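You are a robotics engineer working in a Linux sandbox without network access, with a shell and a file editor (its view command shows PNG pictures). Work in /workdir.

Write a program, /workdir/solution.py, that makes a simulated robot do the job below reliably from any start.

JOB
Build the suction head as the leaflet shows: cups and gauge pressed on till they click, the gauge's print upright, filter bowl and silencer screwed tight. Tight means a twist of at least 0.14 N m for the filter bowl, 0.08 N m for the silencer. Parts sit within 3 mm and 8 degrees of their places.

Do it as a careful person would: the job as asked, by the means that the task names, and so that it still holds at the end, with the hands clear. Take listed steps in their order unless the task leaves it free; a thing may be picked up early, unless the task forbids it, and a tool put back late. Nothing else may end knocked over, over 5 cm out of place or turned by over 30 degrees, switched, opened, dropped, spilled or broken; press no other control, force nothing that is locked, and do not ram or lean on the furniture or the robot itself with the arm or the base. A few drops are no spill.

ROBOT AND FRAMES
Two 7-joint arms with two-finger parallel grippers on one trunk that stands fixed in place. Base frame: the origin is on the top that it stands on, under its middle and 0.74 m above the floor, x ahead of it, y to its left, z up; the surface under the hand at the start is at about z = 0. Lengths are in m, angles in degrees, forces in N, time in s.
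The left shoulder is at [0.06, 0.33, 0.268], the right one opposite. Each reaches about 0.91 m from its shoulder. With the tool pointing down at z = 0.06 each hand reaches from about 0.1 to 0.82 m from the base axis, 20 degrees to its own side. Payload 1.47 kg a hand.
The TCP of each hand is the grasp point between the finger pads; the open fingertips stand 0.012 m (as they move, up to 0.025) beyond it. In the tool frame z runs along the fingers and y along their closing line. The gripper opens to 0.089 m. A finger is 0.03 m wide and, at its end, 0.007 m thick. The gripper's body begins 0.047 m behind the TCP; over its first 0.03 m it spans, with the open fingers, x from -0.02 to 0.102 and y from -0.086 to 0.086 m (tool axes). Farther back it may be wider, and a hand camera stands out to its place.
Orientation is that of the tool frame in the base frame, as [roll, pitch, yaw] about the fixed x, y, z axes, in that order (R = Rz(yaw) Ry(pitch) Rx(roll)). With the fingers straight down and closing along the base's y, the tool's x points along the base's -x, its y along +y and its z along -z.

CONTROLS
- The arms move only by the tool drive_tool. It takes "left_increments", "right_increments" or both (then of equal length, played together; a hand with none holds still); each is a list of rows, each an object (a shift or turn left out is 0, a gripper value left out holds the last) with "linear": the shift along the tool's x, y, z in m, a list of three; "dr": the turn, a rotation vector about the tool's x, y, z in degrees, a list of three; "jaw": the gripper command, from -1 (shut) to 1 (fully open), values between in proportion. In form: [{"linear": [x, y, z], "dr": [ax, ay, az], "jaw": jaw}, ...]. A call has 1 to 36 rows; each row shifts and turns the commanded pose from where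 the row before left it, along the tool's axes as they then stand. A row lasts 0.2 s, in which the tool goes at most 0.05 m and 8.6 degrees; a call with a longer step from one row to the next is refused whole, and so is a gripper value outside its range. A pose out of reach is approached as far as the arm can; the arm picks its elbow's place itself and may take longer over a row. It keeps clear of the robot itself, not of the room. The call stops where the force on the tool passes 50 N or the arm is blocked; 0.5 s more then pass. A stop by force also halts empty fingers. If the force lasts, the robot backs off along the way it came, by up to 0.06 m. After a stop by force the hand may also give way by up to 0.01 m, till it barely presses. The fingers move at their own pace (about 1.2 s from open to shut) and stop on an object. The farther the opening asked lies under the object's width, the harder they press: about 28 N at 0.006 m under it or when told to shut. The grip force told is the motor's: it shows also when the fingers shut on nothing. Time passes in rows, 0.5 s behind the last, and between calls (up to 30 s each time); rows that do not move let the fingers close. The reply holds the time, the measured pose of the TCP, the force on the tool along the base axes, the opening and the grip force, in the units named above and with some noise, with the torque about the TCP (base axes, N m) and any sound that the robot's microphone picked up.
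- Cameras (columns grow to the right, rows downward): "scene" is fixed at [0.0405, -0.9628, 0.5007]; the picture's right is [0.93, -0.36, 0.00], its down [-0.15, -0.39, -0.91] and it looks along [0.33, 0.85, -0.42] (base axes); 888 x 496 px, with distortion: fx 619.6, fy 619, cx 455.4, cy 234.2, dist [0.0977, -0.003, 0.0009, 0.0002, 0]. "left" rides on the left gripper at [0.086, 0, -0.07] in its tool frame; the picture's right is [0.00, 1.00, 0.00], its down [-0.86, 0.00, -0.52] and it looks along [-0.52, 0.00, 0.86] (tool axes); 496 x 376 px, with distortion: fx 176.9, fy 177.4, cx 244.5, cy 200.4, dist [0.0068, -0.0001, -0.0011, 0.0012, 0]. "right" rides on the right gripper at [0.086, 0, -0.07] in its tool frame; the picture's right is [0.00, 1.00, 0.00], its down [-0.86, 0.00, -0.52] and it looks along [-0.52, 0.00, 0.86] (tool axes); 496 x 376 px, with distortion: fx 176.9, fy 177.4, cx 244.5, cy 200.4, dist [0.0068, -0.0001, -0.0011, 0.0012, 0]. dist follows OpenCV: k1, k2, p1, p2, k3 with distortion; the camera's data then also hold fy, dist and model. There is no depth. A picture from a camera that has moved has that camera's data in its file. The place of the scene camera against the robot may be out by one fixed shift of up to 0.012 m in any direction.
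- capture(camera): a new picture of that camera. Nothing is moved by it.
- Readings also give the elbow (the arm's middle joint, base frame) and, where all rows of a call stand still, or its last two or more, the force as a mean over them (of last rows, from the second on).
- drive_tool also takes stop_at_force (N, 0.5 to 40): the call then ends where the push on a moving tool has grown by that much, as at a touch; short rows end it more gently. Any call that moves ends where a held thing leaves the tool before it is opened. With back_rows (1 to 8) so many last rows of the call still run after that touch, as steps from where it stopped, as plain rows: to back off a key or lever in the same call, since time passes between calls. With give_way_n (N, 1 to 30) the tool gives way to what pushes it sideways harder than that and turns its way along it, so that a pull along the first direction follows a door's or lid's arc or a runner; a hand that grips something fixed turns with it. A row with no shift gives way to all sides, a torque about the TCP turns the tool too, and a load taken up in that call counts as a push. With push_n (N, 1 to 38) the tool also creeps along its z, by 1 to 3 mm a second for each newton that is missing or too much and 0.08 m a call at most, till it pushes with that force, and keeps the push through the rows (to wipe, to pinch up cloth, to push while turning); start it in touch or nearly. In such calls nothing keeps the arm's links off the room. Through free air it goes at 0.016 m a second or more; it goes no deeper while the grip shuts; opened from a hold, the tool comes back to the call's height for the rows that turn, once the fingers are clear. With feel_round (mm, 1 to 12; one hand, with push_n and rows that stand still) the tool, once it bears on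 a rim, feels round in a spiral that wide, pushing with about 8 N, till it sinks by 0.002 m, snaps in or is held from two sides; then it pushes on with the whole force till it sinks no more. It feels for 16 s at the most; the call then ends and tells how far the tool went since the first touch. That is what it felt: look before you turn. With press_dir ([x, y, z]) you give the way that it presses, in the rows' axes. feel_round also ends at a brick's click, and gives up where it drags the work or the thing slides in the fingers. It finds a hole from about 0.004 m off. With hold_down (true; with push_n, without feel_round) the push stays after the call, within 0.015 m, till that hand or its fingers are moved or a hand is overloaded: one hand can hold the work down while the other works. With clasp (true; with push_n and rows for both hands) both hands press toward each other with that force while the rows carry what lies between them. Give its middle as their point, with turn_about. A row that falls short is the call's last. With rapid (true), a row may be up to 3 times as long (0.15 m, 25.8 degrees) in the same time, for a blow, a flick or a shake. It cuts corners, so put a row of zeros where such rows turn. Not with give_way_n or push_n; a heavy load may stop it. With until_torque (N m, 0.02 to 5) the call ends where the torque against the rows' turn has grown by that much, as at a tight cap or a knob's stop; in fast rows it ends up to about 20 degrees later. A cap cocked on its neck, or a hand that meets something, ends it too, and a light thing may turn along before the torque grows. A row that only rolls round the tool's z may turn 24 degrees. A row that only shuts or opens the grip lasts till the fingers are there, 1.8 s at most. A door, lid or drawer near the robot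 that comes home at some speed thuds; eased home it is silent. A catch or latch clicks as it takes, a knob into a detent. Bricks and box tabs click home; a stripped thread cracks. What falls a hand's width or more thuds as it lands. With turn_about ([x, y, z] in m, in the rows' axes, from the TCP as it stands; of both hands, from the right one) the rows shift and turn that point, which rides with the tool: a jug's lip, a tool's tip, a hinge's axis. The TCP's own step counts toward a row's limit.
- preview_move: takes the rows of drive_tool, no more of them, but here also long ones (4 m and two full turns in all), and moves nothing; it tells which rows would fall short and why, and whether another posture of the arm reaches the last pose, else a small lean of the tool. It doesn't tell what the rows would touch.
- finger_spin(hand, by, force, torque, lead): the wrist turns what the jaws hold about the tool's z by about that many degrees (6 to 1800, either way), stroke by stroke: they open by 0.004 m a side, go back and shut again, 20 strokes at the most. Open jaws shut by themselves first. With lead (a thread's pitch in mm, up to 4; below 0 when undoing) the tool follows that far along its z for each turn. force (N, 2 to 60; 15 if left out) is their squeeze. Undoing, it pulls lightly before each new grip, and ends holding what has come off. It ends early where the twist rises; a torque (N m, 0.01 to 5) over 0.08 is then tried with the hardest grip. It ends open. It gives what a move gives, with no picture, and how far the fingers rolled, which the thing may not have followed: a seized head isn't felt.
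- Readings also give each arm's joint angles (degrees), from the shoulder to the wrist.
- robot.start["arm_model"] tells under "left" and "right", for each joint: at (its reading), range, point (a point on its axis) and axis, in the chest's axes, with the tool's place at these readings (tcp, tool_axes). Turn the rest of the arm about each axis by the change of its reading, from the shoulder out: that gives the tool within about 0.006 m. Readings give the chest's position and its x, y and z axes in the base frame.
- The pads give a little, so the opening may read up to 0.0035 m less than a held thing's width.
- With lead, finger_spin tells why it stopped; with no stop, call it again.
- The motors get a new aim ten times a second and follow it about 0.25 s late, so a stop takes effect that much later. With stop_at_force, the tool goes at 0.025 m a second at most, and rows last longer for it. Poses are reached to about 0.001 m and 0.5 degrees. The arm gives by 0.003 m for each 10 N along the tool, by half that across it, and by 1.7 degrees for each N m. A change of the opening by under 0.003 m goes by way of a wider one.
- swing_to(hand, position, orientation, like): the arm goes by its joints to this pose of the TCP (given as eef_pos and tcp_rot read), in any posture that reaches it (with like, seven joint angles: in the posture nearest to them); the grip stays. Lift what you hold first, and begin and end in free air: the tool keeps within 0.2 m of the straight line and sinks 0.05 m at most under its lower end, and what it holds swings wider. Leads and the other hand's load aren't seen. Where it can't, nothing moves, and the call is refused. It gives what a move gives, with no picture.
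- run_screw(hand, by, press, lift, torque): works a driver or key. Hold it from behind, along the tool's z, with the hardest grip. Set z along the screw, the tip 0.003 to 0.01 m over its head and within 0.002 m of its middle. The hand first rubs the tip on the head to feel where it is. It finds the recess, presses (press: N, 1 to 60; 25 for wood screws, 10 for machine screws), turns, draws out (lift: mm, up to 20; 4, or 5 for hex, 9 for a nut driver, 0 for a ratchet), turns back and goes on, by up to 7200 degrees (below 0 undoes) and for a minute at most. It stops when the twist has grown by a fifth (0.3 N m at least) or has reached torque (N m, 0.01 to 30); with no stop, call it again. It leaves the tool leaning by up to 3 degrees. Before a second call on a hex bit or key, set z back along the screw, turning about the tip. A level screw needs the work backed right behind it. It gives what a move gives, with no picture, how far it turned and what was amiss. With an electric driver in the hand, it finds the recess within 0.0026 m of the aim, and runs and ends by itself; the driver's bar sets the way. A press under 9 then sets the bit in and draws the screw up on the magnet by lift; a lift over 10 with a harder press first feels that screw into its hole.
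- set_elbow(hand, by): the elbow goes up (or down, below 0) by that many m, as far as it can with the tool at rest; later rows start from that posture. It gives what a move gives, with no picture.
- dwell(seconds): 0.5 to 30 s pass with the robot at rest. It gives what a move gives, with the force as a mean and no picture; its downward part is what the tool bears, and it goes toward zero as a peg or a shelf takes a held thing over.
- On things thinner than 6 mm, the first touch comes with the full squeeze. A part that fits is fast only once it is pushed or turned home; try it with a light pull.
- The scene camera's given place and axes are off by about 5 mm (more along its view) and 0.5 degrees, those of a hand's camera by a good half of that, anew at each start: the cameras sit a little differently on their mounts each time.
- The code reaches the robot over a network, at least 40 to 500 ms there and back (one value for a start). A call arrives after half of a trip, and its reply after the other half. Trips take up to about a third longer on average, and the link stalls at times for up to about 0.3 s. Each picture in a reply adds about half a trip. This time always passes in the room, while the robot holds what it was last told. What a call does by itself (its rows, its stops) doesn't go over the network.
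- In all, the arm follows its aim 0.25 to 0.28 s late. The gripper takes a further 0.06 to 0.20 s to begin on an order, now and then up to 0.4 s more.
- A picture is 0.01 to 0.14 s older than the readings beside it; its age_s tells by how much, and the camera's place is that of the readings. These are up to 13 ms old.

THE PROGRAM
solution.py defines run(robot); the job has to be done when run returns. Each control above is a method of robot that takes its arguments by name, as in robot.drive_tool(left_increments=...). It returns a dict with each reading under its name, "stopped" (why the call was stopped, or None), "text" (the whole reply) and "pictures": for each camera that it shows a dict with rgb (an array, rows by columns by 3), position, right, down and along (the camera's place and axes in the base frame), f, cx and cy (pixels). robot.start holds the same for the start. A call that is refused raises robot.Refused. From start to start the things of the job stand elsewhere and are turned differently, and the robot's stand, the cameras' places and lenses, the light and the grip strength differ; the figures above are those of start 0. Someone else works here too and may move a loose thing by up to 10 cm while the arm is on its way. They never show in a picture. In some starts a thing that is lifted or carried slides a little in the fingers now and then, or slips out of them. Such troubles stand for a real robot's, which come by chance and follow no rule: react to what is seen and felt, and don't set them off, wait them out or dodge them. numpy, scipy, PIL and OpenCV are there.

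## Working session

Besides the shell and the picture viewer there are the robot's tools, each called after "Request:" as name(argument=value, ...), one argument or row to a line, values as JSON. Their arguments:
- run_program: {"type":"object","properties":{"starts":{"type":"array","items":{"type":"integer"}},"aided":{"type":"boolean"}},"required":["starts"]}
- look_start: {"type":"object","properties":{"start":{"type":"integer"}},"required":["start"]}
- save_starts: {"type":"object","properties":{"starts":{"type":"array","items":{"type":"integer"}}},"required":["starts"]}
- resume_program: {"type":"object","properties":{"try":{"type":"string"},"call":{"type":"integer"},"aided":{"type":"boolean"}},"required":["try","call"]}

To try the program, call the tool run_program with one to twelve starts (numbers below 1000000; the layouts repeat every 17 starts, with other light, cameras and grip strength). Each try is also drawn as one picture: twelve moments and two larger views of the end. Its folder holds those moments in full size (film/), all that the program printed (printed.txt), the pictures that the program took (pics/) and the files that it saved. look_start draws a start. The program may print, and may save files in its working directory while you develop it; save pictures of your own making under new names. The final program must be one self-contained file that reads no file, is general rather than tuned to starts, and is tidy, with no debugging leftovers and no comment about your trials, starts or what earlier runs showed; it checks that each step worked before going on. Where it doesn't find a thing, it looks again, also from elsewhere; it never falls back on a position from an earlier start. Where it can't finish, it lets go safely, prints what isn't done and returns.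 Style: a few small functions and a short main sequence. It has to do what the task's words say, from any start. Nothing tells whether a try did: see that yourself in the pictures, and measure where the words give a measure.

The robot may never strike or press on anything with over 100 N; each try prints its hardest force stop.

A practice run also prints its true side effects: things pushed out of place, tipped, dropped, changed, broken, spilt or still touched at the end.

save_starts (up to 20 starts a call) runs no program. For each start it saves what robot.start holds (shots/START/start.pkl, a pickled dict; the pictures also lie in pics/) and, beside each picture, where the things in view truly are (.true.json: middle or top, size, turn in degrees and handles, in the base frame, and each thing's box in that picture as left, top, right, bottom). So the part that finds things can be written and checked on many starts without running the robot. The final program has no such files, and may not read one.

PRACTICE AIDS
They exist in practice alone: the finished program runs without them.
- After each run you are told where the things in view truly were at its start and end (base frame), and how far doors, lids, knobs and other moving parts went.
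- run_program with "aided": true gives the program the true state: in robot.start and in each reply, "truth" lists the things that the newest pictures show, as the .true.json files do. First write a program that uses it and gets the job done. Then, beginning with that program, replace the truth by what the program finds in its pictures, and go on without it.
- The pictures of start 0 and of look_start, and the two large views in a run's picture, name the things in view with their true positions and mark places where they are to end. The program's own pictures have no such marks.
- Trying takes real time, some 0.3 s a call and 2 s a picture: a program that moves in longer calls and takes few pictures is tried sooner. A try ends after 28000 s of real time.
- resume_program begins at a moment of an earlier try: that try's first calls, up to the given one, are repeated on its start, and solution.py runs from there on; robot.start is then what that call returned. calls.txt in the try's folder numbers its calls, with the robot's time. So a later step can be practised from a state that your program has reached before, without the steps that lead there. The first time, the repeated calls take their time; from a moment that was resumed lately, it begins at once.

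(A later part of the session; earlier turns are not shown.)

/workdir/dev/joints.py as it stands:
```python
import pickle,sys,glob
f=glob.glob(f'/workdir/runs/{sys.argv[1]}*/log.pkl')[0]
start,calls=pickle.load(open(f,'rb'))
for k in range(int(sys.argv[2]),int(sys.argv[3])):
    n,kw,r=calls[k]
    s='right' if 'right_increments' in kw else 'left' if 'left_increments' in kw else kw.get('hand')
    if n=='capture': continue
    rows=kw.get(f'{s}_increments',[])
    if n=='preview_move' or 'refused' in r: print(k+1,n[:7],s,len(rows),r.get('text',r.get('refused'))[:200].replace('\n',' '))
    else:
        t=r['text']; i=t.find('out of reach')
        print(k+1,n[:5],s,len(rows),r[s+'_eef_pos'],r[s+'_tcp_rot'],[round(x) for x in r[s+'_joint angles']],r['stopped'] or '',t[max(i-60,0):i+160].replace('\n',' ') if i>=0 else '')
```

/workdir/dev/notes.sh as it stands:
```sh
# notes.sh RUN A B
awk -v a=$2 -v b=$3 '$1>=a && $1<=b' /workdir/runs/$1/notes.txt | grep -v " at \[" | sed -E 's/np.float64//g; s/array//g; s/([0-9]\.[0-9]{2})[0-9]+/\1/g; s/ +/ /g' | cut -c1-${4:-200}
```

```bash
cd /workdir && python - <<'E'
import pickle
start,calls=pickle.load(open('runs/024_start3014/log.pkl','rb'))
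c=[c for c in calls if c[0]=='capture'][-2]
for x in c[2]['truth']:
    if 'long' in x['name']: print(x)
start,calls=pickle.load(open('runs/024_start3001/log.pkl','rb'))
for k in (353,359):
    t=calls[k-1][2]['text']; print(k,[l for l in t.split('\n') if 'reach' in l])
start,calls=pickle.load(open('runs/024_start3013/log.pkl','rb'))
for k in (43,44):
    t=calls[k-1][2]['text']; print(k,[l for l in t.split('\n') if 'reach' in l])
E
awk '$1>=326 && $1<=418' runs/024_start3001/notes.txt | sed 's/np.float64//g' | cut -c1-170; python dev/joints.py 024_start3001 345 412 | cut -c1-150 | grep -v "every row"
```

```text
{'name': 'long spacer sleeve', 'centre': [0.305, 0.068, 0.053], 'size': [0.02, 0.02, 0.037], 'yaw': 89.0, 'tilt': 0, 'foot_top_z': [0.034, 0.071]}
{'name': 'long spacer sleeve', 'centre': [0.235, 0.068, 0.053], 'size': [0.02, 0.02, 0.037], 'yaw': -55.0, 'tilt': 0, 'foot_top_z': [0.034, 0.071]}
{'name': 'long spacer sleeve', 'centre': [0.305, 0.202, 0.053], 'size': [0.02, 0.02, 0.037], 'yaw': 142.0, 'tilt': 0, 'foot_top_z': [0.034, 0.071]}
{'name': 'long spacer sleeve', 'centre': [0.235, 0.202, 0.053], 'size': [0.02, 0.02, 0.037], 'yaw': -30.0, 'tilt': 0, 'foot_top_z': [0.034, 0.071]}
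353 ['left hand out of reach, approached as far as the arm can: row 5 (row 5: joint 6, 7 at its end (1 is at the shoulder); short by 0.017 m and 5.0 degrees)']
359 ['left hand out of reach, approached as far as the arm can: row 10 (row 10: joint 6, 7 at its end (1 is at the shoulder); short by 0.011 m and 6.0 degrees)']
43 ['left hand out of reach, approached as far as the arm can: row 1 (row 1: the arm would meet the other arm; short by 0.021 m and 5.0 degrees)']
44 ['left hand out of reach, approached as far as the arm can: row 1 (row 1: the arm would meet the other arm; short by 0.005 m and 6.0 degrees)']
326 635s grasp left [0.455, 0.454, 0.032, 169.275, 27.0] off [-0.823, 0.618, -0.177] width 36.5 38.0
326 635s TROUBLE the part can't be mounted as it is held
330 647s aside [0.196, -0.007, 0.035, 80.97, -44.1] tilt 0 bottom 0.742
333 650s plan left [195.56, -21.2, 14.85] [0.0, 0.0, 1.0] 0.0 of [(0.0), (5.5)]
353 668s STOPPED None True
359 672s STOPPED None True
366 674s STOPPED None True
372 678s STOPPED None True
378 680s STOPPED None True
385 683s STOPPED None True
391 685s STOPPED None True
397 689s STOPPED None True
406 713s close large cup [194.92, -20.37, -0.0] [0.0, 0.0, 1.0] score 3.57 shift [-0.641, 0.832, 0.0]
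409 719s grasp left [0.195, -0.02, 0.03, -53.893, 0.0] off [-0.024, 0.472, -0.8] width 37.0 38.0
414 728s at 6.9  [1.0, 0.2, -0.2]
415 730s at 1.5  [0.4, 0.0, 0.4]
415 730s at 1.5  [0.4, 0.0, 0.4]
418 734s STEP large cup [-122.0, -35.0, 72.0]
418 734s plan left [106.68, -146.82, 14.85] [0.0, 0.0, 1.0] 32.1 of [(32.1), (32.1)]
346 preview left 21 left hand would fall short: row 19, 20, 21 (row 19: joint 6, 7 at its end (1 is at the shoulder); short by 0.027 m and 3.0 degrees
347 drive left 20 [0.4869, 0.343, 0.1728] [-179.9, 0.2, -28.7] [128, -63, -88, 102, 117, -87, -159]  
348 preview left 16 left hand would fall short: row 14 (row 14: joint 6, 7 at its end (1 is at the shoulder); short by 0.03 m and 3.0 degrees; another
349 preview left 18 left hand would fall short: row 16 (row 16: joint 6, 7 at its end (1 is at the shoulder); short by 0.032 m and 3.0 degrees; anothe
350 preview left 20 left hand would fall short: row 18, 19, 20 (row 18: joint 6, 7 at its end (1 is at the shoulder); short by 0.027 m and 2.0 degrees
351 preview left 22 left hand would fall short: row 20, 21, 22 (row 20: joint 6, 7 at its end (1 is at the shoulder); short by 0.027 m and 1.0 degrees
352 preview left 13 left hand would fall short: row 11 (row 11: joint 6, 7 at its end (1 is at the shoulder); short by 0.027 m and 3.0 degrees; anothe
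353 drive left 16 [0.5884, 0.426, 0.1742] [180.0, 2.1, -10.9] [150, -68, -107, 48, 118, -95, -176]  5.1, -175.6] left_elbow: [0.3247, 0.4271, 0.3633] 
354 preview left 16 left hand would fall short: row 14 (row 14: joint 6, 7 at its end (1 is at the shoulder); short by 0.029 m and 3.0 degrees; anothe
355 preview left 19 left hand would fall short: row 17 (row 17: joint 6, 7 at its end (1 is at the shoulder); short by 0.033 m and 3.0 degrees; anothe
356 preview left 22 left hand would fall short: row 20 (row 20: joint 6, 7 at its end (1 is at the shoulder); short by 0.026 m and 2.0 degrees; anothe
357 preview left 24 left hand would fall short: row 22, 23, 24 (row 22: joint 6, 7 at its end (1 is at the shoulder); short by 0.022 m and 1.0 degrees
358 preview left 13 left hand would fall short: row 11 (row 11: joint 6, 7 at its end (1 is at the shoulder); short by 0.028 m and 3.0 degrees; anothe
359 drive left 14 [0.4117, 0.4338, 0.1748] [-179.5, -0.2, -44.1] [106, -74, -74, 120, 112, -95, -175]  -94.7, -175.3] left_elbow: [0.182, 0.5851, 0.36
360 preview left 22 left hand would fall short: row 16, 17, 18, 19, 20, 21, 22 (row 16: joint 1 at its end (1 is at the shoulder); short by 0.017 m an
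361 preview left 13 left hand would fall short: row 6, 7, 8, 9, 10, 11 (row 6: joint 6, 7 at its end (1 is at the shoulder); short by 0.042 m and 6.0 
362 preview left 15 left hand would fall short: row 8, 9, 10, 11, 12, 13 (row 8: joint 6, 7 at its end (1 is at the shoulder); short by 0.023 m and 4.
363 preview left 18 left hand would fall short: row 11, 12, 13, 14, 15, 16, 17, 18 (row 11: joint 6, 7 at its end (1 is at the shoulder); short by 0.0
364 preview left 20 left hand would fall short: row 14, 15, 16, 17, 18, 19, 20 (row 14: joint 6, 7 at its end (1 is at the shoulder); short by 0.041 m
365 preview left 10 left hand would fall short: row 2, 3, 4, 5, 6, 7, 8 (row 2: joint 6, 7 at its end (1 is at the shoulder); short by 0.012 m and 1.0
366 drive left 18 [0.4105, 0.4323, 0.1736] [-179.5, -0.2, -44.5] [105, -74, -74, 121, 112, -94, -175]  4.5, -175.3] left_elbow: [0.1825, 0.5821, 0.366
367 preview left 13 left hand would fall short: row 5, 6, 7, 8, 9, 10, 11 (row 5: joint 6, 7 at its end (1 is at the shoulder); short by 0.011 m and 1
368 preview left 15 left hand would fall short: row 8, 9, 10, 11, 12, 13 (row 8: joint 6, 7 at its end (1 is at the shoulder); short by 0.023 m and 4.
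369 preview left 18 left hand would fall short: row 11, 12, 13, 14, 15, 16, 17, 18 (row 11: joint 6, 7 at its end (1 is at the shoulder); short by 0.0
370 preview left 20 left hand would fall short: row 14, 15, 16, 17, 18, 19, 20 (row 14: joint 6, 7 at its end (1 is at the shoulder); short by 0.109 m
371 preview left 10 left hand would fall short: row 2, 3, 4, 5, 6, 7, 8 (row 2: joint 6, 7 at its end (1 is at the shoulder); short by 0.012 m and 1.0
372 drive left 16 [0.4676, 0.2632, 0.1744] [-179.7, -0.1, -62.6] [138, -72, -79, 107, 110, -94, -175]  4.5, -175.2] left_elbow: [0.2988, 0.4784, 0.368
373 preview left 17 left hand would fall short: row 10, 11, 12, 13, 14, 15 (row 10: joint 6, 7 at its end (1 is at the shoulder); short by 0.012 m and
374 preview left 19 left hand would fall short: row 13, 14, 15, 16, 17, 18, 19 (row 13: joint 6, 7 at its end (1 is at the shoulder); short by 0.033 m
375 preview left 21 left hand would fall short: row 15, 16, 17, 18, 19, 20, 21 (row 15: joint 6, 7 at its end (1 is at the shoulder); short by 0.027 m
376 preview left 23 left hand would fall short: row 17, 18, 19, 20, 21, 22, 23 (row 17: joint 6, 7 at its end (1 is at the shoulder); short by 0.019 m
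377 preview left 14 left hand would fall short: row 7, 8, 9, 10, 11, 12 (row 7: joint 6, 7 at its end (1 is at the shoulder); short by 0.033 m and 4.0
378 drive left 16 [0.4654, 0.2655, 0.1746] [-179.7, -0.1, -63.1] [137, -72, -79, 108, 110, -94, -176]  4.5, -175.6] left_elbow: [0.2979, 0.4808, 0.368
379 preview left 33 left hand would fall short: row 24, 25, 26, 27, 28, 29, 30, 31, 32, 33 (row 24: joint 1 at its end (1 is at the shoulder); short b
380 preview left 17 left hand would fall short: row 12, 13, 14, 15 (row 12: joint 6, 7 at its end (1 is at the shoulder); short by 0.039 m and 6.0 deg
381 preview left 19 left hand would fall short: row 14, 15, 16, 17, 18, 19 (row 14: joint 6, 7 at its end (1 is at the shoulder); short by 0.033 m and
382 preview left 21 left hand would fall short: row 16, 17, 18, 19, 20, 21 (row 16: joint 6, 7 at its end (1 is at the shoulder); short by 0.021 m and
383 preview left 24 left hand would fall short: row 19, 20, 21, 22, 23, 24 (row 19: joint 6, 7 at its end (1 is at the shoulder); short by 0.147 m and
384 preview left 14 left hand would fall short: row 8, 9, 10, 11, 12 (row 8: joint 6, 7 at its end (1 is at the shoulder); short by 0.012 m and 1.0 de
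385 drive left 23 [0.4602, 0.2669, 0.1746] [-179.2, -0.2, -64.1] [136, -72, -78, 110, 110, -94, -176]  -94.2, -175.5] left_elbow: [0.2936, 0.485, 0.36
386 preview left 17 left hand would fall short: row 12, 13, 14, 15 (row 12: joint 6, 7 at its end (1 is at the shoulder); short by 0.042 m and 6.0 deg
387 preview left 19 left hand would fall short: row 14, 15, 16, 17, 18, 19 (row 14: joint 6, 7 at its end (1 is at the shoulder); short by 0.041 m and
388 preview left 21 left hand would fall short: row 16, 17, 18, 19, 20, 21 (row 16: joint 6, 7 at its end (1 is at the shoulder); short by 0.027 m and
389 preview left 24 left hand would fall short: row 19, 20, 21, 22, 23, 24 (row 19: joint 6, 7 at its end (1 is at the shoulder); short by 0.157 m and
390 preview left 14 left hand would fall short: row 8, 9, 10, 11, 12 (row 8: joint 6, 7 at its end (1 is at the shoulder); short by 0.02 m and 3.0 deg
391 drive left 21 [0.4146, 0.3399, 0.1736] [-179.1, -19.7, -60.0] [110, -95, -61, 132, 104, -95, -175]  4.7, -175.3] left_elbow: [0.2067, 0.5916, 0.27
392 preview left 16 left hand would fall short: row 1, 2, 3, 4, 5, 6, 7, 8, 9, 10, 11, 12, 13, 14, 15, 16 (row 1: joint 6, 7 at its end (1 is at the s
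393 preview left 19 left hand would fall short: row 1, 2, 3, 4, 5, 10, 11, 12, 13, 14, 15, 16, 17, 18, 19 (row 1: joint 6, 7 at its end (1 is at the s
394 preview left 22 left hand would fall short: row 1, 2, 3, 4, 14, 15, 16, 17, 18, 19, 20, 21, 22 (row 1: joint 6, 7 at its end (1 is at the shoulder
395 preview left 25 left hand would fall short: row 1, 2, 3, 18, 19, 20, 21, 22, 23, 24, 25 (row 1: joint 6, 7 at its end (1 is at the shoulder); shor
396 preview left 13 left hand would fall short: row 1, 2, 3, 4, 5, 6, 7, 8, 9, 10, 11, 12, 13 (row 1: joint 6, 7 at its end (1 is at the shoulder); sh
397 drive left 17 [0.2644, 0.0207, 0.1735] [-179.5, -0.2, -86.7] [176, -50, -87, 116, 127, -76, -158]  76.0, -158.4] left_elbow: [0.2885, 0.295, 0.456
398 preview left 26 left hand would fall short: row 2, 3, 4, 5, 6, 7, 8, 9, 10, 11, 12, 13, 14, 15, 16, 17, 18, 19, 20, 21, 22, 23, 24, 25, 26 (row 2:
400 drive left 31 [0.1591, 0.696, 0.3487] [-179.9, 0.1, 45.1] [50, -36, -87, 87, 144, -95, -175]  
401 swing left 0 [0.1587, 0.6962, 0.3485] [-179.9, -0.1, 44.9] [-74, -19, -1, 116, 0, 82, -30]  
403 drive left 36 [0.1983, 0.1499, 0.1752] [-179.9, -0.2, 175.2] [30, -54, 21, 164, 19, 68, -149]  
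404 drive left 10 [0.1978, -0.0232, 0.1066] [-179.9, -0.1, 126.4] [36, -7, 33, 146, 6, 40, -170]  
405 drive left 1 [0.1981, -0.0225, 0.1064] [-179.8, 0.0, 126.4] [36, -7, 33, 146, 6, 40, -170]  
407 drive left 1 [0.1952, -0.0205, 0.0658] [-179.9, -0.3, 125.9] [35, 0, 34, 148, 0, 32, -166]  
408 drive left 1 [0.1948, -0.0197, 0.0288] [179.8, 0.3, 126.4] [36, 7, 32, 149, -10, 25, -157]  
409 drive left 1 [0.1949, -0.0199, 0.0292] [179.7, 0.3, 126.4] [36, 7, 32, 149, -10, 25, -157]  
410 drive left 4 [0.1942, -0.0202, 0.1755] [-179.8, 0.4, 126.5] [35, -18, 33, 141, 12, 54, -174]  
412 drive left 21 [0.4063, 0.2521, 0.1265] [-179.9, 0.1, -118.0] [-5, -14, 18, 149, 6, 44, -110]  
```

```bash
cd /workdir && awk '$1>=260 && $1<=330' runs/024_start3010/notes.txt | sed 's/np.float64//g' | cut -c1-170;  python - <<'E'
import pickle,numpy as np
run='024_start3010'
s,c=pickle.load(open(f'runs/{run}/log.pkl','rb'))
for k in list(range(272,282))+list(range(294,304))+list(range(318,328)):
    n,kw,r=c[k-1]
    if n!='drive_tool': continue
    side='left' if 'left_increments' in kw else 'right'
    rows=kw[side+'_increments']
    print(k,{a:round(float(b),1) for a,b in kw.items() if 'incr' not in a},len(rows),np.round(sum(np.array(x.get('linear',[0,0,0])) for x in rows)*1000,1),r[side+'_eef_pos'],r[side+'_tcp_rot'],r[side+'_contact_force'],r.get(side+'_mean force'),r[side+'_width'],r.get('heard'))
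E
echo; awk '$1>=362 && $1<=400' runs/024_start3013/notes.txt | sed 's/np.float64//g' | cut -c1-170
```

```text
261 494s plan right [204.01, -91.33, 14.85] [0.0, 0.0, 1.0] 0.0 of [(0.0), (0.0)]
265 506s close large cup [204.38, -91.18, 0.0] [0.0, 0.0, 1.0] score 3.32 shift [0.376, 0.141, 0.0]
268 513s grasp right [0.204, -0.091, 0.03, 208.895, 0.0] off [-0.68, 1.98, 1.1] width 36.4 38.0
276 524s at 8.31  [0.1, -0.8, 1.2]
277 526s at 8.51  [-0.2, -2.8, 4.0]
278 533s at -1.89  [-0.2, -0.8, 1.7]
280 536s TROUBLE the part doesn't click home
284 544s aside [0.219, 0.03, 0.03, 126.199, -0.2] tilt 0 bottom -0.653
287 546s plan right [321.96, -223.42, 14.85] [0.0, 0.0, 1.0] 0.0 of [(0.0), (0.0)]
291 556s close large cup [321.46, -223.27, 0.0] [0.0, 0.0, 1.0] score 3.68 shift [-0.499, 0.153, 0.0]
294 563s grasp right [0.321, -0.223, 0.03, 67.139, 0.0] off [0.24, -0.13, -1.1] width 37.1 38.0
300 572s at 0.601  [-0.3, 0.4, 1.1]
300 572s at 0.601  [-0.3, 0.4, 1.1]
300 572s at 0.601  [-0.3, 0.4, 1.1]
302 575s TROUBLE the part doesn't click home
306 585s aside [0.121, 0.055, 0.028, 171.398, -0.3] tilt 0 bottom -0.659
309 588s plan right [121.48, 54.21, 14.85] [0.0, 0.0, 1.0] 0.0 of [(0.0), (0.0)]
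313 599s close large cup [121.6, 54.66, 0.0] [0.0, 0.0, 1.0] score 3.44 shift [0.117, 0.447, 0.0]
317 607s grasp right [0.122, 0.055, 0.03, 230.909, 0.0] off [-1.7, 1.24, -1.0] width 36.0 38.0
324 616s at 6.81  [0.0, -1.1, 0.1]
325 618s at 4.81  [-1.2, -1.7, -0.2]
325 618s at 4.81  [-1.2, -1.7, -0.2]
328 623s STEP large cup [-122.0, -35.0, 72.0]
328 623s plan right [218.78, 32.27, 14.85] [0.0, 0.0, 1.0] 0.0 of [(0.0), (0.0)]
272 {} 1 [-2.5 -2.2 10.4] [0.4049, 0.1533, 0.1167] [-180.0, 0.3, -20.4] [-0.2, 0.4, -0.7] None 0.0364 None
273 {} 1 [0.7 1.  0.6] [0.4057, 0.1537, 0.1164] [179.7, 0.0, -20.9] [0.4, 0.2, -0.4] None 0.0364 None
274 {} 1 [0.1 1.6 0.3] [0.4055, 0.1512, 0.1165] [-179.6, 0.0, -20.4] [0.1, 0.0, 0.0] None 0.0364 None
275 {} 1 [-0.6 -0.8  0.4] [0.4056, 0.1524, 0.1164] [179.7, 0.0, -20.4] [-0.1, 0.8, -0.3] None 0.0364 None
276 {'stop_at_force': 5.0} 4 [ 0.  -0.1 17.3] [0.4055, 0.152, 0.1114] [179.6, 0.0, -20.4] [0.1, -0.8, 1.2] None 0.0364 None
277 {'push_n': 4.0} 5 [0 0 0] [0.4055, 0.1531, 0.1116] [179.6, -0.1, -20.4] [-0.2, -2.8, 4.0] [-0.04, -2.56, 3.69] 0.0364 None
278 {'push_n': 8.0, 'feel_round': 3.0} 5 [0 0 0] [0.407, 0.1489, 0.1012] [-179.2, 0.2, -20.6] [-0.2, -0.8, 1.7] [-1.1, -1.55, 6.63] 0.0364 None
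279 {'push_n': 13.0} 5 [0 0 0] [0.4073, 0.1495, 0.1009] [-179.3, 0.1, -20.5] [-2.5, -5.9, 13.0] [-2.86, -4.85, 11.08] 0.0364 None
280 {'stop_at_force': 17.0} 4 [-0.  -0.1 -8.9] [0.4073, 0.1494, 0.1018] [-179.2, 0.2, -20.6] [0.2, -0.2, 0.6] None 0.0364 None
281 {} 3 [  0.   -0.8 -75. ] [0.4077, 0.1506, 0.1757] [-180.0, 0.1, -20.6] [0.5, -0.6, -1.1] None 0.0364 None
294 {} 1 [0 0 0] [0.3217, -0.2234, 0.0289] [180.0, -0.2, -112.6] [0.3, -0.5, 0.2] [0.18, -0.04, 0.1] 0.0371 None
295 {} 4 [   0.2    0.  -146.1] [0.3159, -0.2252, 0.1756] [179.9, 0.1, -112.6] [1.2, 0.2, 0.5] None 0.0371 None
297 {} 14 [-377.3  -60.7   49.7] [0.4089, 0.1506, 0.1269] [-179.9, -0.1, -80.8] [-0.5, -0.3, -0.4] None 0.0371 None
298 {} 1 [-2.2  3.8 13. ] [0.4042, 0.1514, 0.113] [180.0, -0.1, -80.3] [0.2, 0.7, 0.5] None 0.0371 None
299 {} 1 [-0.6 -0.7 -0.9] [0.4049, 0.1519, 0.1131] [179.9, 0.2, -80.7] [0.5, -0.8, 0.0] None 0.0371 None
300 {'stop_at_force': 5.0} 4 [ 0.1 -0.  16.2] [0.4042, 0.154, 0.1015] [180.0, 0.2, -80.6] [-0.3, 0.4, 1.1] None 0.0371 None
301 {'push_n': 13.0} 5 [0 0 0] [0.4046, 0.1546, 0.101] [-179.8, 0.4, -80.6] [-1.3, -5.6, 12.3] [-1.14, -3.85, 10.92] 0.0371 None
302 {'stop_at_force': 16.3} 4 [-0.1 -0.  -8.7] [0.4047, 0.1545, 0.1013] [179.8, 0.4, -80.6] [-0.4, 0.3, 1.0] None 0.0371 None
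303 {} 3 [  0.    0.2 -75. ] [0.4024, 0.1531, 0.179] [180.0, 0.2, -80.8] [-0.3, 0.3, -0.7] None 0.0371 None
318 {} 4 [   0.4   -0.3 -146. ] [0.1198, 0.0535, 0.1737] [-179.9, -0.1, 50.9] [0.8, -1.6, -0.2] None 0.036 None
320 {} 13 [237.9 177.7  47.7] [0.403, 0.1558, 0.127] [179.9, -0.1, 69.2] [0.0, 0.8, -0.5] None 0.036 None
321 {} 1 [-2.6  2.8 13. ] [0.4064, 0.1521, 0.115] [-180.0, 0.1, 69.6] [-0.3, -1.0, 0.3] None 0.036 None
322 {} 1 [-0.3 -1.7  1. ] [0.4056, 0.1527, 0.1134] [180.0, 0.2, 69.7] [0.8, -0.2, 0.0] None 0.036 None
323 {} 1 [-0.6 -0.7 -0.6] [0.4048, 0.1523, 0.1134] [180.0, 0.2, 69.1] [0.9, 0.8, 0.2] None 0.036 None
324 {'stop_at_force': 5.0} 4 [ 0.1 -0.  16.4] [0.4051, 0.1529, 0.1078] [-180.0, 0.2, 69.2] [0.0, -1.1, 0.1] None 0.036 None
325 {'push_n': 4.0} 5 [0 0 0] [0.405, 0.1528, 0.1058] [-180.0, 0.2, 69.1] [-1.2, -1.7, -0.2] [-1.1, -1.52, 2.97] 0.036 None
326 {'push_n': 13.0} 5 [0 0 0] [0.4049, 0.1525, 0.1006] [180.0, -0.1, 69.2] [-3.9, -6.3, 13.2] [-2.86, -6.08, 9.84] 0.036 snap
327 {} 1 [0 0 0] [0.4049, 0.1522, 0.1005] [-179.9, -0.1, 69.2] [0.2, 0.0, -0.2] [-0.34, -0.23, 0.04] 0.0504 None

362 753s STEP large cup [-122.0, -35.0, 72.0]
362 753s plan right [449.65, -436.26, 14.85] [0.0, 0.0, 1.0] 0.0 of [(inf), (0.0)]
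366 762s close large cup [449.24, -435.73, 0.0] [0.0, 0.0, 1.0] score 3.38 shift [-0.416, 0.53, 0.0]
369 768s grasp right [0.449, -0.436, 0.03, 29.746, 0.0] off [0.363, 0.23, -0.1] width 36.1 38.0
375 780s at 8.0  [-0.6, 0.2, 1.3]
376 782s at 7.9  [0.3, -1.4, 2.9]
377 799s at 6.11  [2.5, -8.3, 10.8]
378 801s TROUBLE the part doesn't go over its stud
382 808s aside [0.134, -0.034, 0.028, 195.701, 0.3] tilt 0 bottom -1.94
385 812s plan right [132.87, -31.45, 14.85] [0.0, 0.0, 1.0] 0.0 of [(0.0), (0.0)]
389 823s close large cup [132.95, -30.93, 0.0] [0.0, 0.0, 1.0] score 3.78 shift [0.084, 0.528, 0.0]
393 831s grasp right [0.133, -0.031, 0.03, 136.284, 0.0] off [1.65, 1.23, -0.8] width 36.2 38.0
399 840s at 7.6  [-0.4, -0.5, -0.2]
400 842s at 0.196 snap [1.1, -1.5, 1.1]
400 842s at 0.196 snap [1.1, -1.5, 1.1]
```

```bash
cd /workdir && grep -n -E "^ *(29[89]|30[0-3]|27[89]|280)\b" runs/024_start3010/calls.txt | cut -c1-200; sed -n '1,3p' runs/024_start3010/calls.txt | cut -c1-200; grep -n "push_n" runs/024_start3010/calls.txt | cut -c1-160 | head -30; cat > solution.py <<'E'
def run(robot):
    def show(tag, r):
        print(tag, r["right_eef_pos"], r["right_tcp_rot"], r["right_contact_force"], r.get("right_mean force"), r.get("heard"), r["stopped"])
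    show("start", robot.start)
    for force in (13, 18, 24, 30):
        r = robot.drive_tool(right_increments=[{}] * 5, push_n=force)
        show(force, r)
        if r.get("heard"):
            break
E
```

```text
278:278 533.3 s drive_tool
279:279 535.0 s drive_tool
280:280 536.5 s drive_tool
298:298 569.3 s drive_tool
299:299 570.2 s drive_tool
300:300 572.1 s drive_tool
301:301 573.8 s drive_tool
302:302 575.4 s drive_tool
303:303 577.4 s drive_tool
1 0.2 s capture
2 0.6 s capture
3 2.8 s preview_move
```

```bash
cd /workdir; ls; cat solution.py; cat dev/final.sh; cat src/j_job.py
```

```text
dev
final_candidate.py
pics
runs
shots
solution.py
src
src_v1
src_v2
src_v3
src_v4
start0
view
def run(robot):
    def show(tag, r):
        print(tag, r["right_eef_pos"], r["right_tcp_rot"], r["right_contact_force"], r.get("right_mean force"), r.get("heard"), r["stopped"])
    show("start", robot.start)
    for force in (13, 18, 24, 30):
        r = robot.drive_tool(right_increments=[{}] * 5, push_n=force)
        show(force, r)
        if r.get("heard"):
            break
cd /workdir && cat src/[a-z]_*.py | grep -v -E '^\s*note\(' > solution.py && python -c "import solution" && wc -l solution.py && grep -c "note" solution.py
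# ---------------------------------------------------------------- taking and setting down

PAD = np.array([0, 0, 0.012])                   # the middle of the finger pads in the tool frame
CLOSING = np.array([0, 1, 0])
TWISTS = np.arange(15, 346, 15)
LEANS = 27, 15, 0, -15, -30, -45, -63           # beyond these the camera or the wrist meets the table
NEAR, FAR = 0.18, 0.72                          # the wrist works between these distances from a shoulder


def opening(part, closing):
    return round(np.ptp(part.span(closing)) + 0.012, 3)


@lru_cache
def least_height(lean):
    """How far over a surface the hand must stay at this lean."""
    return 0.003 - tool_frame([0, 0, 0, 0, lean]).out(hand_points(0.02))[:, 2].min()


def pose_with(point, spot, yaw, lean, level=0.0):
    """The pose that brings a point of the tool frame to a spot, or as near as the surface at that level allows."""
    x, y, z = spot - tool_frame([0, 0, 0, yaw, lean]).out(point)
    return np.array([x, y, max(z, level + least_height(round(lean))), yaw, lean])


def awkwardness(arm, table, pose, width, but=None):
    """A cost in seconds for a tight place, a strained arm or a pose like one tried before; infinite if it won't do."""
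    wrist = backed(pose, WRIST)
    far = arm.distance(wrist)
    near = np.hypot(min(far, arm.other.distance(wrist)), max(wrist[2] - arm.shoulder_height, 0))
    if near < NEAR or far > FAR or (gap := table.clearance(hand_into(pose, width), but)) < 0.002:
        return np.inf
    wound = abs(arm.twist(pose) - 180)
    strain = 5 * ramp(near, NEAR + 0.035, NEAR) + ramp(far, FAR - 0.06, FAR) + np.interp(wound, [135, 165, 175], [0, 0.2, 3])
    strain += 3 * ramp(pose[4], -30, -60) * ramp(wound, 45, 120)
    return max(6 - gap / 0.002, 0) ** 2 + 20 * strain + abs(pose[4]) / 10 + sum(likeness_of_poses(pose, old) for old in arm.tried)


def likeness_of_poses(poses, pose):
    return 15 * np.exp(-np.sum(((poses - pose) / [0.04, 0.04, 0.04, 30, 12]) ** 2, -1))


def approach(arm, table, poses, costs, goal, limit=1000):
    """Go to `goal(pose)` for the cheapest of these poses that is in reach, and return that pose."""
    poses = np.array(poses)
    costs = costs + effort(arm, poses)
    for attempt in range(14):
        best = np.argmin(costs)
        if costs[best] > limit:
            break
        park(arm.other, table)
        if attempt >= 8 or arm.is_wound_up() and not arm.held:
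            park(arm, table)
        if travel(arm, table, goal(poses[best]), poses[best], *way_up(poses[best])):
            arm.tried.append(poses[best])
            return poses[best]
        costs += likeness_of_poses(poses, poses[best])
        costs[best] = np.inf
    return None


def grasps(arm, part):
    """Poses that take the part from all sides, also a little off its middle; a lying one across or end to end."""
    bearing = arm.bearing(part.middle)
    twists = (heading(part.axis) - bearing + np.arange(0, 360, 90)) % 360 if part.lying else TWISTS
    for yaw, lean, offset in product(bearing + twists, LEANS, (0, -0.007, 0.007)):
        ahead, closing, _ = about_z(yaw).T
        pinch = part.frame.out(part.kind.pinch)
        pinch += offset * ahead + (part.middle - pinch) @ closing * closing
        if part.axis[2] < 0.9 or lean > -40:
            yield pose_with(PAD, pinch, yaw, lean, part.bottom)


def rightings(held, lean):
    """Yield the hand's lean and the part's tilt for setting it down: upright if that can be, then lying, then as it is."""
    upright = heading(-held.axis[[2, 0]])
    for tilt in (0, 180, 90, -90) if held.kind.tube else (0, 90, -90):
        if abs(held.axis[1]) < 0.3 and min(LEANS) - 3 < wrap(upright - tilt) < max(LEANS) + 3:
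            yield wrap(upright - tilt), tilt % 180
    yield lean, 180


def placing(held, spot, yaw, lean):
    """The pose that sets a held part down on a spot, and how far the part has yet to sink from there."""
    turned = Part(held.kind, tool_frame([0, 0, 0, yaw, lean]).carry(held.frame))
    pose = pose_with(held.middle, spot + UP * (turned.middle[2] - turned.bottom), yaw, lean)
    return pose, pose[2] + turned.bottom


def take(arm, table, part, grasp):
    """From just behind this grasp, look at the part once more and take it."""
    width = opening(part, tool_frame(grasp).axes[:, 1])
    arm.grip(width)
    view = arm.look()
    table.loose.remove(part)
    fresh = part.best_fit(view)
    fresh.score += 0.6                          # it was expected here, and its foot may be hidden
    table.add(fresh)
    table.notice(view)
    note("close", part.kind.name, fresh.frame.origin * 1000, fresh.axis, "score", fresh.score, "shift", (fresh.middle - part.middle) * 1000)
    fresh = next((other for other in table.loose if other.kind is part.kind and length(other.middle - part.middle) < 0.008), None)
    if fresh is None or abs(fresh.axis[2] - part.axis[2]) > 0.1 or fresh.axis @ part.axis < 0.97:
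        raise Gone("the part isn't as it was seen before")
    grasp = grasp + [*(fresh.middle - part.middle), wrap(heading(fresh.axis) - heading(part.axis)) * part.lying, 0]
    if table.clearance(hand_into(grasp, width), fresh) < 0.001:
        raise Trouble("there is no room for the fingers")
    table.loose.remove(fresh)
    arm.settle(backed(grasp, 0.035), 0.0012)
    arm.move(grasp, stop_at_force=8)
    if length(arm.pose()[:3] - grasp[:3]) > 0.004:
        raise Trouble("the fingers met something")
    arm.grip(0)
    note("grasp", arm.side, grasp, "off", (arm.pose() - grasp)[:3] * 1000, "width", arm.read("width") * 1000, width * 1000 - 12)
    if not 0.016 < arm.read("width") < width - 0.007:
        arm.grip(width)
        raise Trouble("the fingers didn't get the part")
    hold = arm.frame().regard(fresh.frame)
    hold.origin[1] -= arm.frame().into(fresh.middle)[1]
    arm.held = Part(part.kind, hold)


def let_go(arm, width):
    arm.grip(width)
    arm.withdraw()


def go_to_free_spot(arm, table, lean, tilt):
    """Carry the held part to over a spot where both hands can take it, or where this one can right it."""
    def cost(pose):
        part = Part(held.kind, tool_frame(pose).carry(held.frame))
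        yaw = arm.bearing(pose) + 90 + (heading(part.axis) - arm.bearing(pose) - 90) % 180
        next_grasps = [pose_with(PAD, part.middle, yaw, lean) for lean in (min(LEANS), max(LEANS)) if tilt]
        return awkwardness(arm, table, pose, width) + sum(min(awkwardness(arm, table, grasp, width), 40) for grasp in next_grasps)

    held, spots, width = arm.held, table_spots(table), opening(arm.held, CLOSING)
    costs = length(spots[:, :2] - arm.pose()[:2]) + 20 * np.maximum(0.08 - table.gaps(spots, table.loose), 0)
    costs += sum(10 * np.maximum(abs(hand.distance(spots) - 0.44) - 0.17, 0) for hand in (arm, arm.other)[:1 if tilt else 2])
    choices = list(product(np.argsort(costs)[:120:4], TWISTS[1::2]))
    poses = [placing(held, spots[k], arm.bearing(spots[k]) + twist, lean)[0] for k, twist in choices]
    costs = [20 * costs[k] + cost(pose) for (k, _), pose in zip(choices, poses)]
    return approach(arm, table, poses, costs, lambda pose: pose + [0, 0, 0.02, 0, 0]) is not None


def set_aside(arm, table):
    """Set the held part down on a free spot, upright if that can be."""
    for lean, tilt in rightings(arm.held, arm.pose()[4]):
        if go_to_free_spot(arm, table, lean, tilt):
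            break
    else:
        raise Trouble("there is no place to set the part down")
    arm.lower(0.022, 3)
    part = Part(arm.held.kind, arm.frame().carry(arm.held.frame))
    note("aside", arm.pose(), "tilt", tilt, "bottom", part.bottom * 1000)
    let_go(arm, opening(arm.held, CLOSING))
    if tilt == 0:
        table.add(Part(part.kind, on_table(*part.middle[:2], heading(part.frame.axes[:, 0])), 1.25))
    table.notice(arm.look())


# ---------------------------------------------------------------- mounting

class Step:
    """A part's place: on which stud, how high its foot rests and must be to clear the stud (mm), and how it is fixed."""

    def __init__(self, kind, stud, rest, clear, clicks=False, torque=0.0, pitch=0.0):
        self.kind, self.clicks, self.torque, self.pitch = kind, clicks, torque, pitch
        self.seat, self.stroke = np.array([*STUDS[stud][0], rest]) * MM, (clear - rest) * MM
        self.rim = max(0.0055, 0.3 * self.stroke * kind.tube)     # higher than this, it isn't over the stud


STEPS = [*[Step(SHORT_SLEEVE, stud, 34.5, 68) for stud in (2, 3)],
         *[Step(LONG_SLEEVE, stud, 34.5, 82) for stud in (0, 1, 4, 5)],
         *[Step(SMALL_CUP, stud, 58, 68, clicks=True) for stud in (2, 3)],
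         *[Step(LARGE_CUP, stud, 72, 82, clicks=True) for stud in (0, 1, 4, 5)],
         Step(ELEMENT, 8, 44.5, 54),
         Step(BOWL, 8, 35, 78, torque=0.14, pitch=2),
         Step(SILENCER, 7, 34.5, 45, torque=0.08, pitch=1.5),
         Step(GAUGE, 6, 34.5, 46, clicks=True)]


def homes(arm, table, step, held):
    """The poses that put a held part in its place, the gauge with its print upright; none if it is held askew."""
    seat, twists = table.plate.out(step.seat), TWISTS
    if held.axis[2] > -np.cos(np.radians(6)):
        return []
    if step.kind is GAUGE:
        twists = [(heading(table.plate.axes[:, 0]) - heading(about_y(180) @ held.frame.axes[:, 0]) - arm.bearing(seat)) % 360]
    return [pose_with(held.frame.origin, seat, arm.bearing(seat) + twist, 0) for twist in twists]


def pick(arms, table, step, part):
    """Take the part, if possible so that the hand can mount it, or else right it. Returns the arm, if one can."""
    @lru_cache
    def mounting(arm, *home):
        return awkwardness(arm, table, np.array(home), width)

    def cost(arm, grasp):
        held = Part(part.kind, tool_frame(grasp).regard(part.frame))
        lean, tilt = next(rightings(held, grasp[4]))
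        aside = 30 + tilt / 2 + placing(held, np.zeros(3), 0, lean)[1] / MM
        onward = min([aside] + [mounting(arm, *home.round(3)) for home in homes(arm, table, step, held)])
        return onward + awkwardness(arm, table, grasp, opening(held, CLOSING), part) + abs(held.middle[0]) / 0.002 * (not part.lying)

    width = round(2 * part.kind.radius + 0.012, 3)
    choices = [(arm, poses := list(grasps(arm, part)), np.array([cost(arm, pose) for pose in poses])) for arm in arms]
    for arm, poses, costs in sorted(choices, key=lambda choice: choice[2].min() + 10 * choice[0].parked):
        note("plan", arm.side, part.middle * 1000, part.axis, np.round(costs.min(), 1), "of", [np.round(c[2].min(), 1) for c in choices])
        if (grasp := approach(arm, table, poses, costs, lambda pose: backed(pose, BACK))) is not None:
            take(arm, table, part, grasp)
            return arm
    return None


def fetch(arms, table, step):
    """Take a part for this step. If it is hemmed in, take a neighbour instead, to be set aside."""
    part = find(arms, table, step.kind)
    if arm := pick(arms, table, step, part):
        return arm
    neighbours = sorted(table.loose, key=lambda other: length(other.middle - part.middle))[1:]
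    if not any(pick(arms, table, step, other) for other in neighbours if length(other.middle - part.middle) < 0.09):
        table.loose.remove(part)
    raise Trouble("no hand can get at the part")


def home_cost(arm, table, home):
    return awkwardness(arm, table, home, opening(arm.held, CLOSING))


def bring(arm, table, step):
    """Carry the held part to just over its stud."""
    poses = homes(arm, table, step, arm.held)
    costs = [home_cost(arm, table, pose) for pose in poses]
    home = approach(arm, table, poses, costs, lambda pose: backed(pose, step.stroke + 0.015), 60) if poses else None
    if home is None:
        raise Trouble("the part can't be mounted as it is held")
    arm.settle(backed(home, step.stroke + 0.003), 0.0006)


def turn_print_upright(arm, table, seat, height):
    """Read the print of the gauge that is held this high over its seat, and turn the hand until it is upright."""
    for _ in range(4):
        error = dial_yaw(arm.look(), Frame(seat + UP * height, table.plate.axes))
        note("dial", error)
        if abs(error) < 2:
            return
        yaw, lean = arm.pose()[3:]
        home = pose_with(arm.held.frame.origin, seat, yaw - error, lean)
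        if abs(error) > 20 or home_cost(arm, table, home) == np.inf:
            break
        arm.settle(np.array([*home[:2], arm.pose()[2], *home[3:]]), 0.0008)
    raise Trouble("the gauge has turned in the fingers")


def is_fast(arm):
    """Whether the held part resists a light pull."""
    push = max(arm.read("contact_force")[2], 0)
    return bool(arm.lower(-0.005 - 0.0003 * push, 4 + push))


def insert(arm, step):
    """Lower the held part over its stud until it bears, feeling round if it lands on the rim."""
    def height():
        return arm.frame().out(arm.held.frame.origin)[2] - step.seat[2]

    def on_rim():
        note("at", height() * 1000, arm.heard, arm.read("contact_force"))
        return height() > step.rim and "snap" not in arm.heard

    arm.heard = ""
    arm.lower(height() + 0.004, 5)
    if on_rim():
        arm.push(4)
    if on_rim():
        arm.push(8, feel_round=3)
    if on_rim() and not is_fast(arm):
        raise Trouble("the part doesn't go over its stud")


def press_home(arm):
    """Press until the part clicks; if no click is heard, try it with a light pull."""
    if "snap" not in arm.heard:
        arm.push(13)
    if not arm.heard.endswith("snap") and not is_fast(arm):
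        raise Trouble("the part doesn't click home")


def tighten(arm, torque):
    """Turn on in small steps until the wrist measures well over this twist; returns whether it came to that."""
    arm.move(arm.pose() + [0, 0, 0, max(-110 - arm.wrist(), 0), 0])
    arm.grip(0)
    twists = []
    for _ in range(15):
        arm.drive([{"dr": [0, 0, 1.5]}] * 2 + [{}] * 2)
        twists.append(arm.read("ft_torque")[2])
        if sum(twists[-3:]) / 3 > 1.7 * torque:
            note("TIGHT", np.array(twists))
            return True
    note("LOOSE", np.array(twists))
    return False


def screw_tight(arm, step, seated):
    """Turn the part about its own axis until it is tight; if it is so too soon or never, undo it."""
    arm.push(6)
    arm.grip(opening(seated, CLOSING))
    here, rolled = arm.pose(), 0
    arm.settle(np.array([*seated.middle[:2], *here[2:4], 0]), 0.0008)
    for by in 1260, 540, 360:
        rolled += arm.spin(by=by, torque=2 * step.torque, lead=step.pitch)["fingers rolled"]
        note("spun", rolled, arm.reply["stopped"], arm.reply.get("heard"), (arm.pose() - here)[:3] * 1000)
        if tighten(arm, step.torque):
            if rolled / 360 * step.pitch > 3:
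                return
            break
    arm.spin(by=-1440, lead=-step.pitch)
    arm.held = Part(step.kind, tool_frame(here).regard(seated.frame))
    raise Trouble("the thread doesn't take")


def is_over(arm, part):
    return length(arm.pose()[:2] - part.middle[:2]) < 0.01


def fix(arm, table, step, seated):
    """Mount the held part; one that was taken on its stud may be fast there already."""
    if not (is_over(arm, seated) and is_fast(arm)):
        bring(arm, table, step)
        if step.kind is GAUGE:
            turn_print_upright(arm, table, seated.frame.origin, step.stroke + 0.003)
        insert(arm, step)
        if step.clicks:
            press_home(arm)
    if step.kind is GAUGE:
        turn_print_upright(arm, table, seated.frame.origin, 0)
    if step.torque:
        screw_tight(arm, step, seated)
    let_go(arm, opening(seated, CLOSING))


def mount(arms, table, step):
    """Do one step; after a mishap the part is set aside or looked for, and the step is begun again."""
    seated = Part(step.kind, Frame(table.plate.out(step.seat), table.plate.axes), 1.25)
    table.upset, arms[0].tried, arms[1].tried = None, [], []
    for _ in range(16):
        try:
            for arm in arms:
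                if arm.held:
                    set_aside(arm, table)
            fix(fetch(arms, table, step), table, step, seated)
            break
        except Trouble as trouble:
            note("TROUBLE", trouble)
            table.upset, reason = step.kind, trouble
            if not isinstance(trouble, Gone) and any(is_over(arm, seated) and not arm.held for arm in arms):
                table.add(seated)               # the part may have stayed on its stud
    else:
        raise Lost(reason)
    table.mounted.append(seated)
    table.wanted.remove(step.kind)


def inspect(arms, table):
    """Look at the finished head from well above it; returns the uppermost parts that don't show in their places."""
    over, unseen = table.plate.origin + UP * 0.28, [part for part in table.mounted if not part.kind.tube]
    arm = min(arms, key=lambda arm: arm.distance(over) + 0.1 * arm.parked)
    twists = (heading(table.plate.axes[:, 1]) - arm.bearing(over) + np.array([0, 180])) % 360
    park(arm.other, table)
    for twist in sorted(twists, key=lambda twist: abs(twist - 180)):
        if unseen and travel(arm, table, np.array([*over, arm.bearing(over) + twist, 0])):
            view = arm.look()
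            note("inspect", [(p.kind.name, round(p.refit(view).score, 2)) for p in unseen])
            unseen = [part for part in unseen if part.refit(view).score < 1]
    return unseen


def clear_hands(arms, table):
    for arm in arms:
        with suppress(Trouble, arm.robot.Refused):
            if arm.held:
                set_aside(arm, table)
            park(arm, table)


def run(robot):
    arms = left, right = Arm(robot, "left"), Arm(robot, "right")
    left.other, right.other, table = right, left, None
    try:
        table = survey(arms)
        for step in STEPS:
            note("STEP", step.kind.name, step.seat * 1000)
            mount(arms, table, step)
        unseen = ", ".join(part.kind.name for part in inspect(arms, table))
        print(f"All parts were mounted, but these don't show in their places: {unseen}" if unseen else "The suction head is built.")
    except (Lost, robot.Refused) as reason:
        print(f"Stopped: {reason}. Not mounted:", ", ".join(kind.name for kind in table.wanted) if table else "all parts")
        if table:
            clear_hands(arms, table)
```

Request:
resume_program(
  try="024_start3010",
  call=300,
  aided=true,
)

```text
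start 3010: the program ran to its end; ended at 579 s after 4 calls; force stops 0; side effects: sh sleeve0 is still touched; sh cup5 is still touched; picture: runs/025_start3010/film.png
truly, at the start (base frame, m): long spacer sleeve middle [0.321, 0.472, 0.019], turned -87.0 degrees; long spacer sleeve middle [0.522, 0.005, 0.019], turned 177.0 degrees; short spacer sleeve middle [0.165, 0.425, 0.012], turned 158.0 degrees; short spacer sleeve middle [0.197, -0.022, 0.012], turned 4.0 degrees; long spacer sleeve middle [0.406, 0.426, 0.019], turned 159.0 degrees; long spacer sleeve middle [0.223, 0.142, 0.019], turned 132.0 degrees; filter element middle [0.487, 0.083, 0.017], turned 135.0 degrees; large suction cup middle [0.518, -0.256, 0.015], turned -118.0 degrees; large suction cup middle [0.204, -0.091, 0.015], turned 89.0 degrees; large suction cup middle [0.477, -0.131, 0.015], turned 93.0 degrees; large suction cup middle [0.197, -0.44, 0.015], turned -178.0 degrees; small suction cup middle [0.406, -0.275, 0.015], turned 136.0 degrees; small suction cup middle [0.454, -0.4, 0.015], turned -19.0 degrees; filter bowl middle [0.331, 0.226, 0.026], turned -179.0 degrees; silencer middle [0.455, 0.007, 0.023], turned 14.0 degrees; vacuum gauge middle [0.383, -0.436, 0.015], turned -160.0 degrees
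truly, at the end (base frame, m): long spacer sleeve middle [0.406, 0.152, 0.053], turned -109.0 degrees; long spacer sleeve middle [0.405, 0.018, 0.053], turned 158.0 degrees; short spacer sleeve middle [0.335, 0.086, 0.046], turned 75.0 degrees; short spacer sleeve middle [0.405, 0.085, 0.046], turned 19.0 degrees; long spacer sleeve middle [0.335, 0.152, 0.053], turned 64.0 degrees; long spacer sleeve middle [0.334, 0.018, 0.053], turned -18.0 degrees; filter element middle [0.487, 0.083, 0.017], turned 135.0 degrees; large suction cup middle [0.518, -0.256, 0.015], turned -118.0 degrees; large suction cup middle [0.219, 0.033, 0.015], turned 5.0 degrees; large suction cup middle [0.477, -0.131, 0.015], turned 93.0 degrees; large suction cup middle [0.405, 0.152, 0.087], turned -103.0 degrees; small suction cup middle [0.405, 0.085, 0.073], turned -121.0 degrees; small suction cup middle [0.335, 0.085, 0.073], turned 47.0 degrees; filter bowl middle [0.331, 0.226, 0.026], turned -179.0 degrees; silencer middle [0.455, 0.007, 0.023], turned 14.0 degrees; vacuum gauge middle [0.383, -0.436, 0.015], turned -160.0 degrees
start [0.4044, 0.154, 0.1014] [-180.0, 0.2, -80.6] [1.0, 0.2, 1.4] None None stopped in row 4 (right hand): the force on the tool changed by as much as was asked; the commanded pose now lies on the row's line, as far along as the tool got
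13 [0.4045, 0.1546, 0.101] [-179.8, 0.4, -80.6] [-1.4, -3.7, 13.1] [-1.0, -4.22, 10.96] None None
18 [0.4055, 0.1556, 0.1003] [-179.6, 0.6, -80.6] [-1.1, -4.6, 16.4] [-2.74, -5.65, 16.32] None None
24 [0.4065, 0.1567, 0.095] [-179.2, 0.8, -80.6] [0.5, -3.4, 18.1] [-1.07, -3.86, 18.97] None None
30 [0.4043, 0.1569, 0.0755] [-179.6, 0.7, -80.7] [-4.5, -6.1, 21.7] [-2.51, -4.24, 17.42] snap None
```

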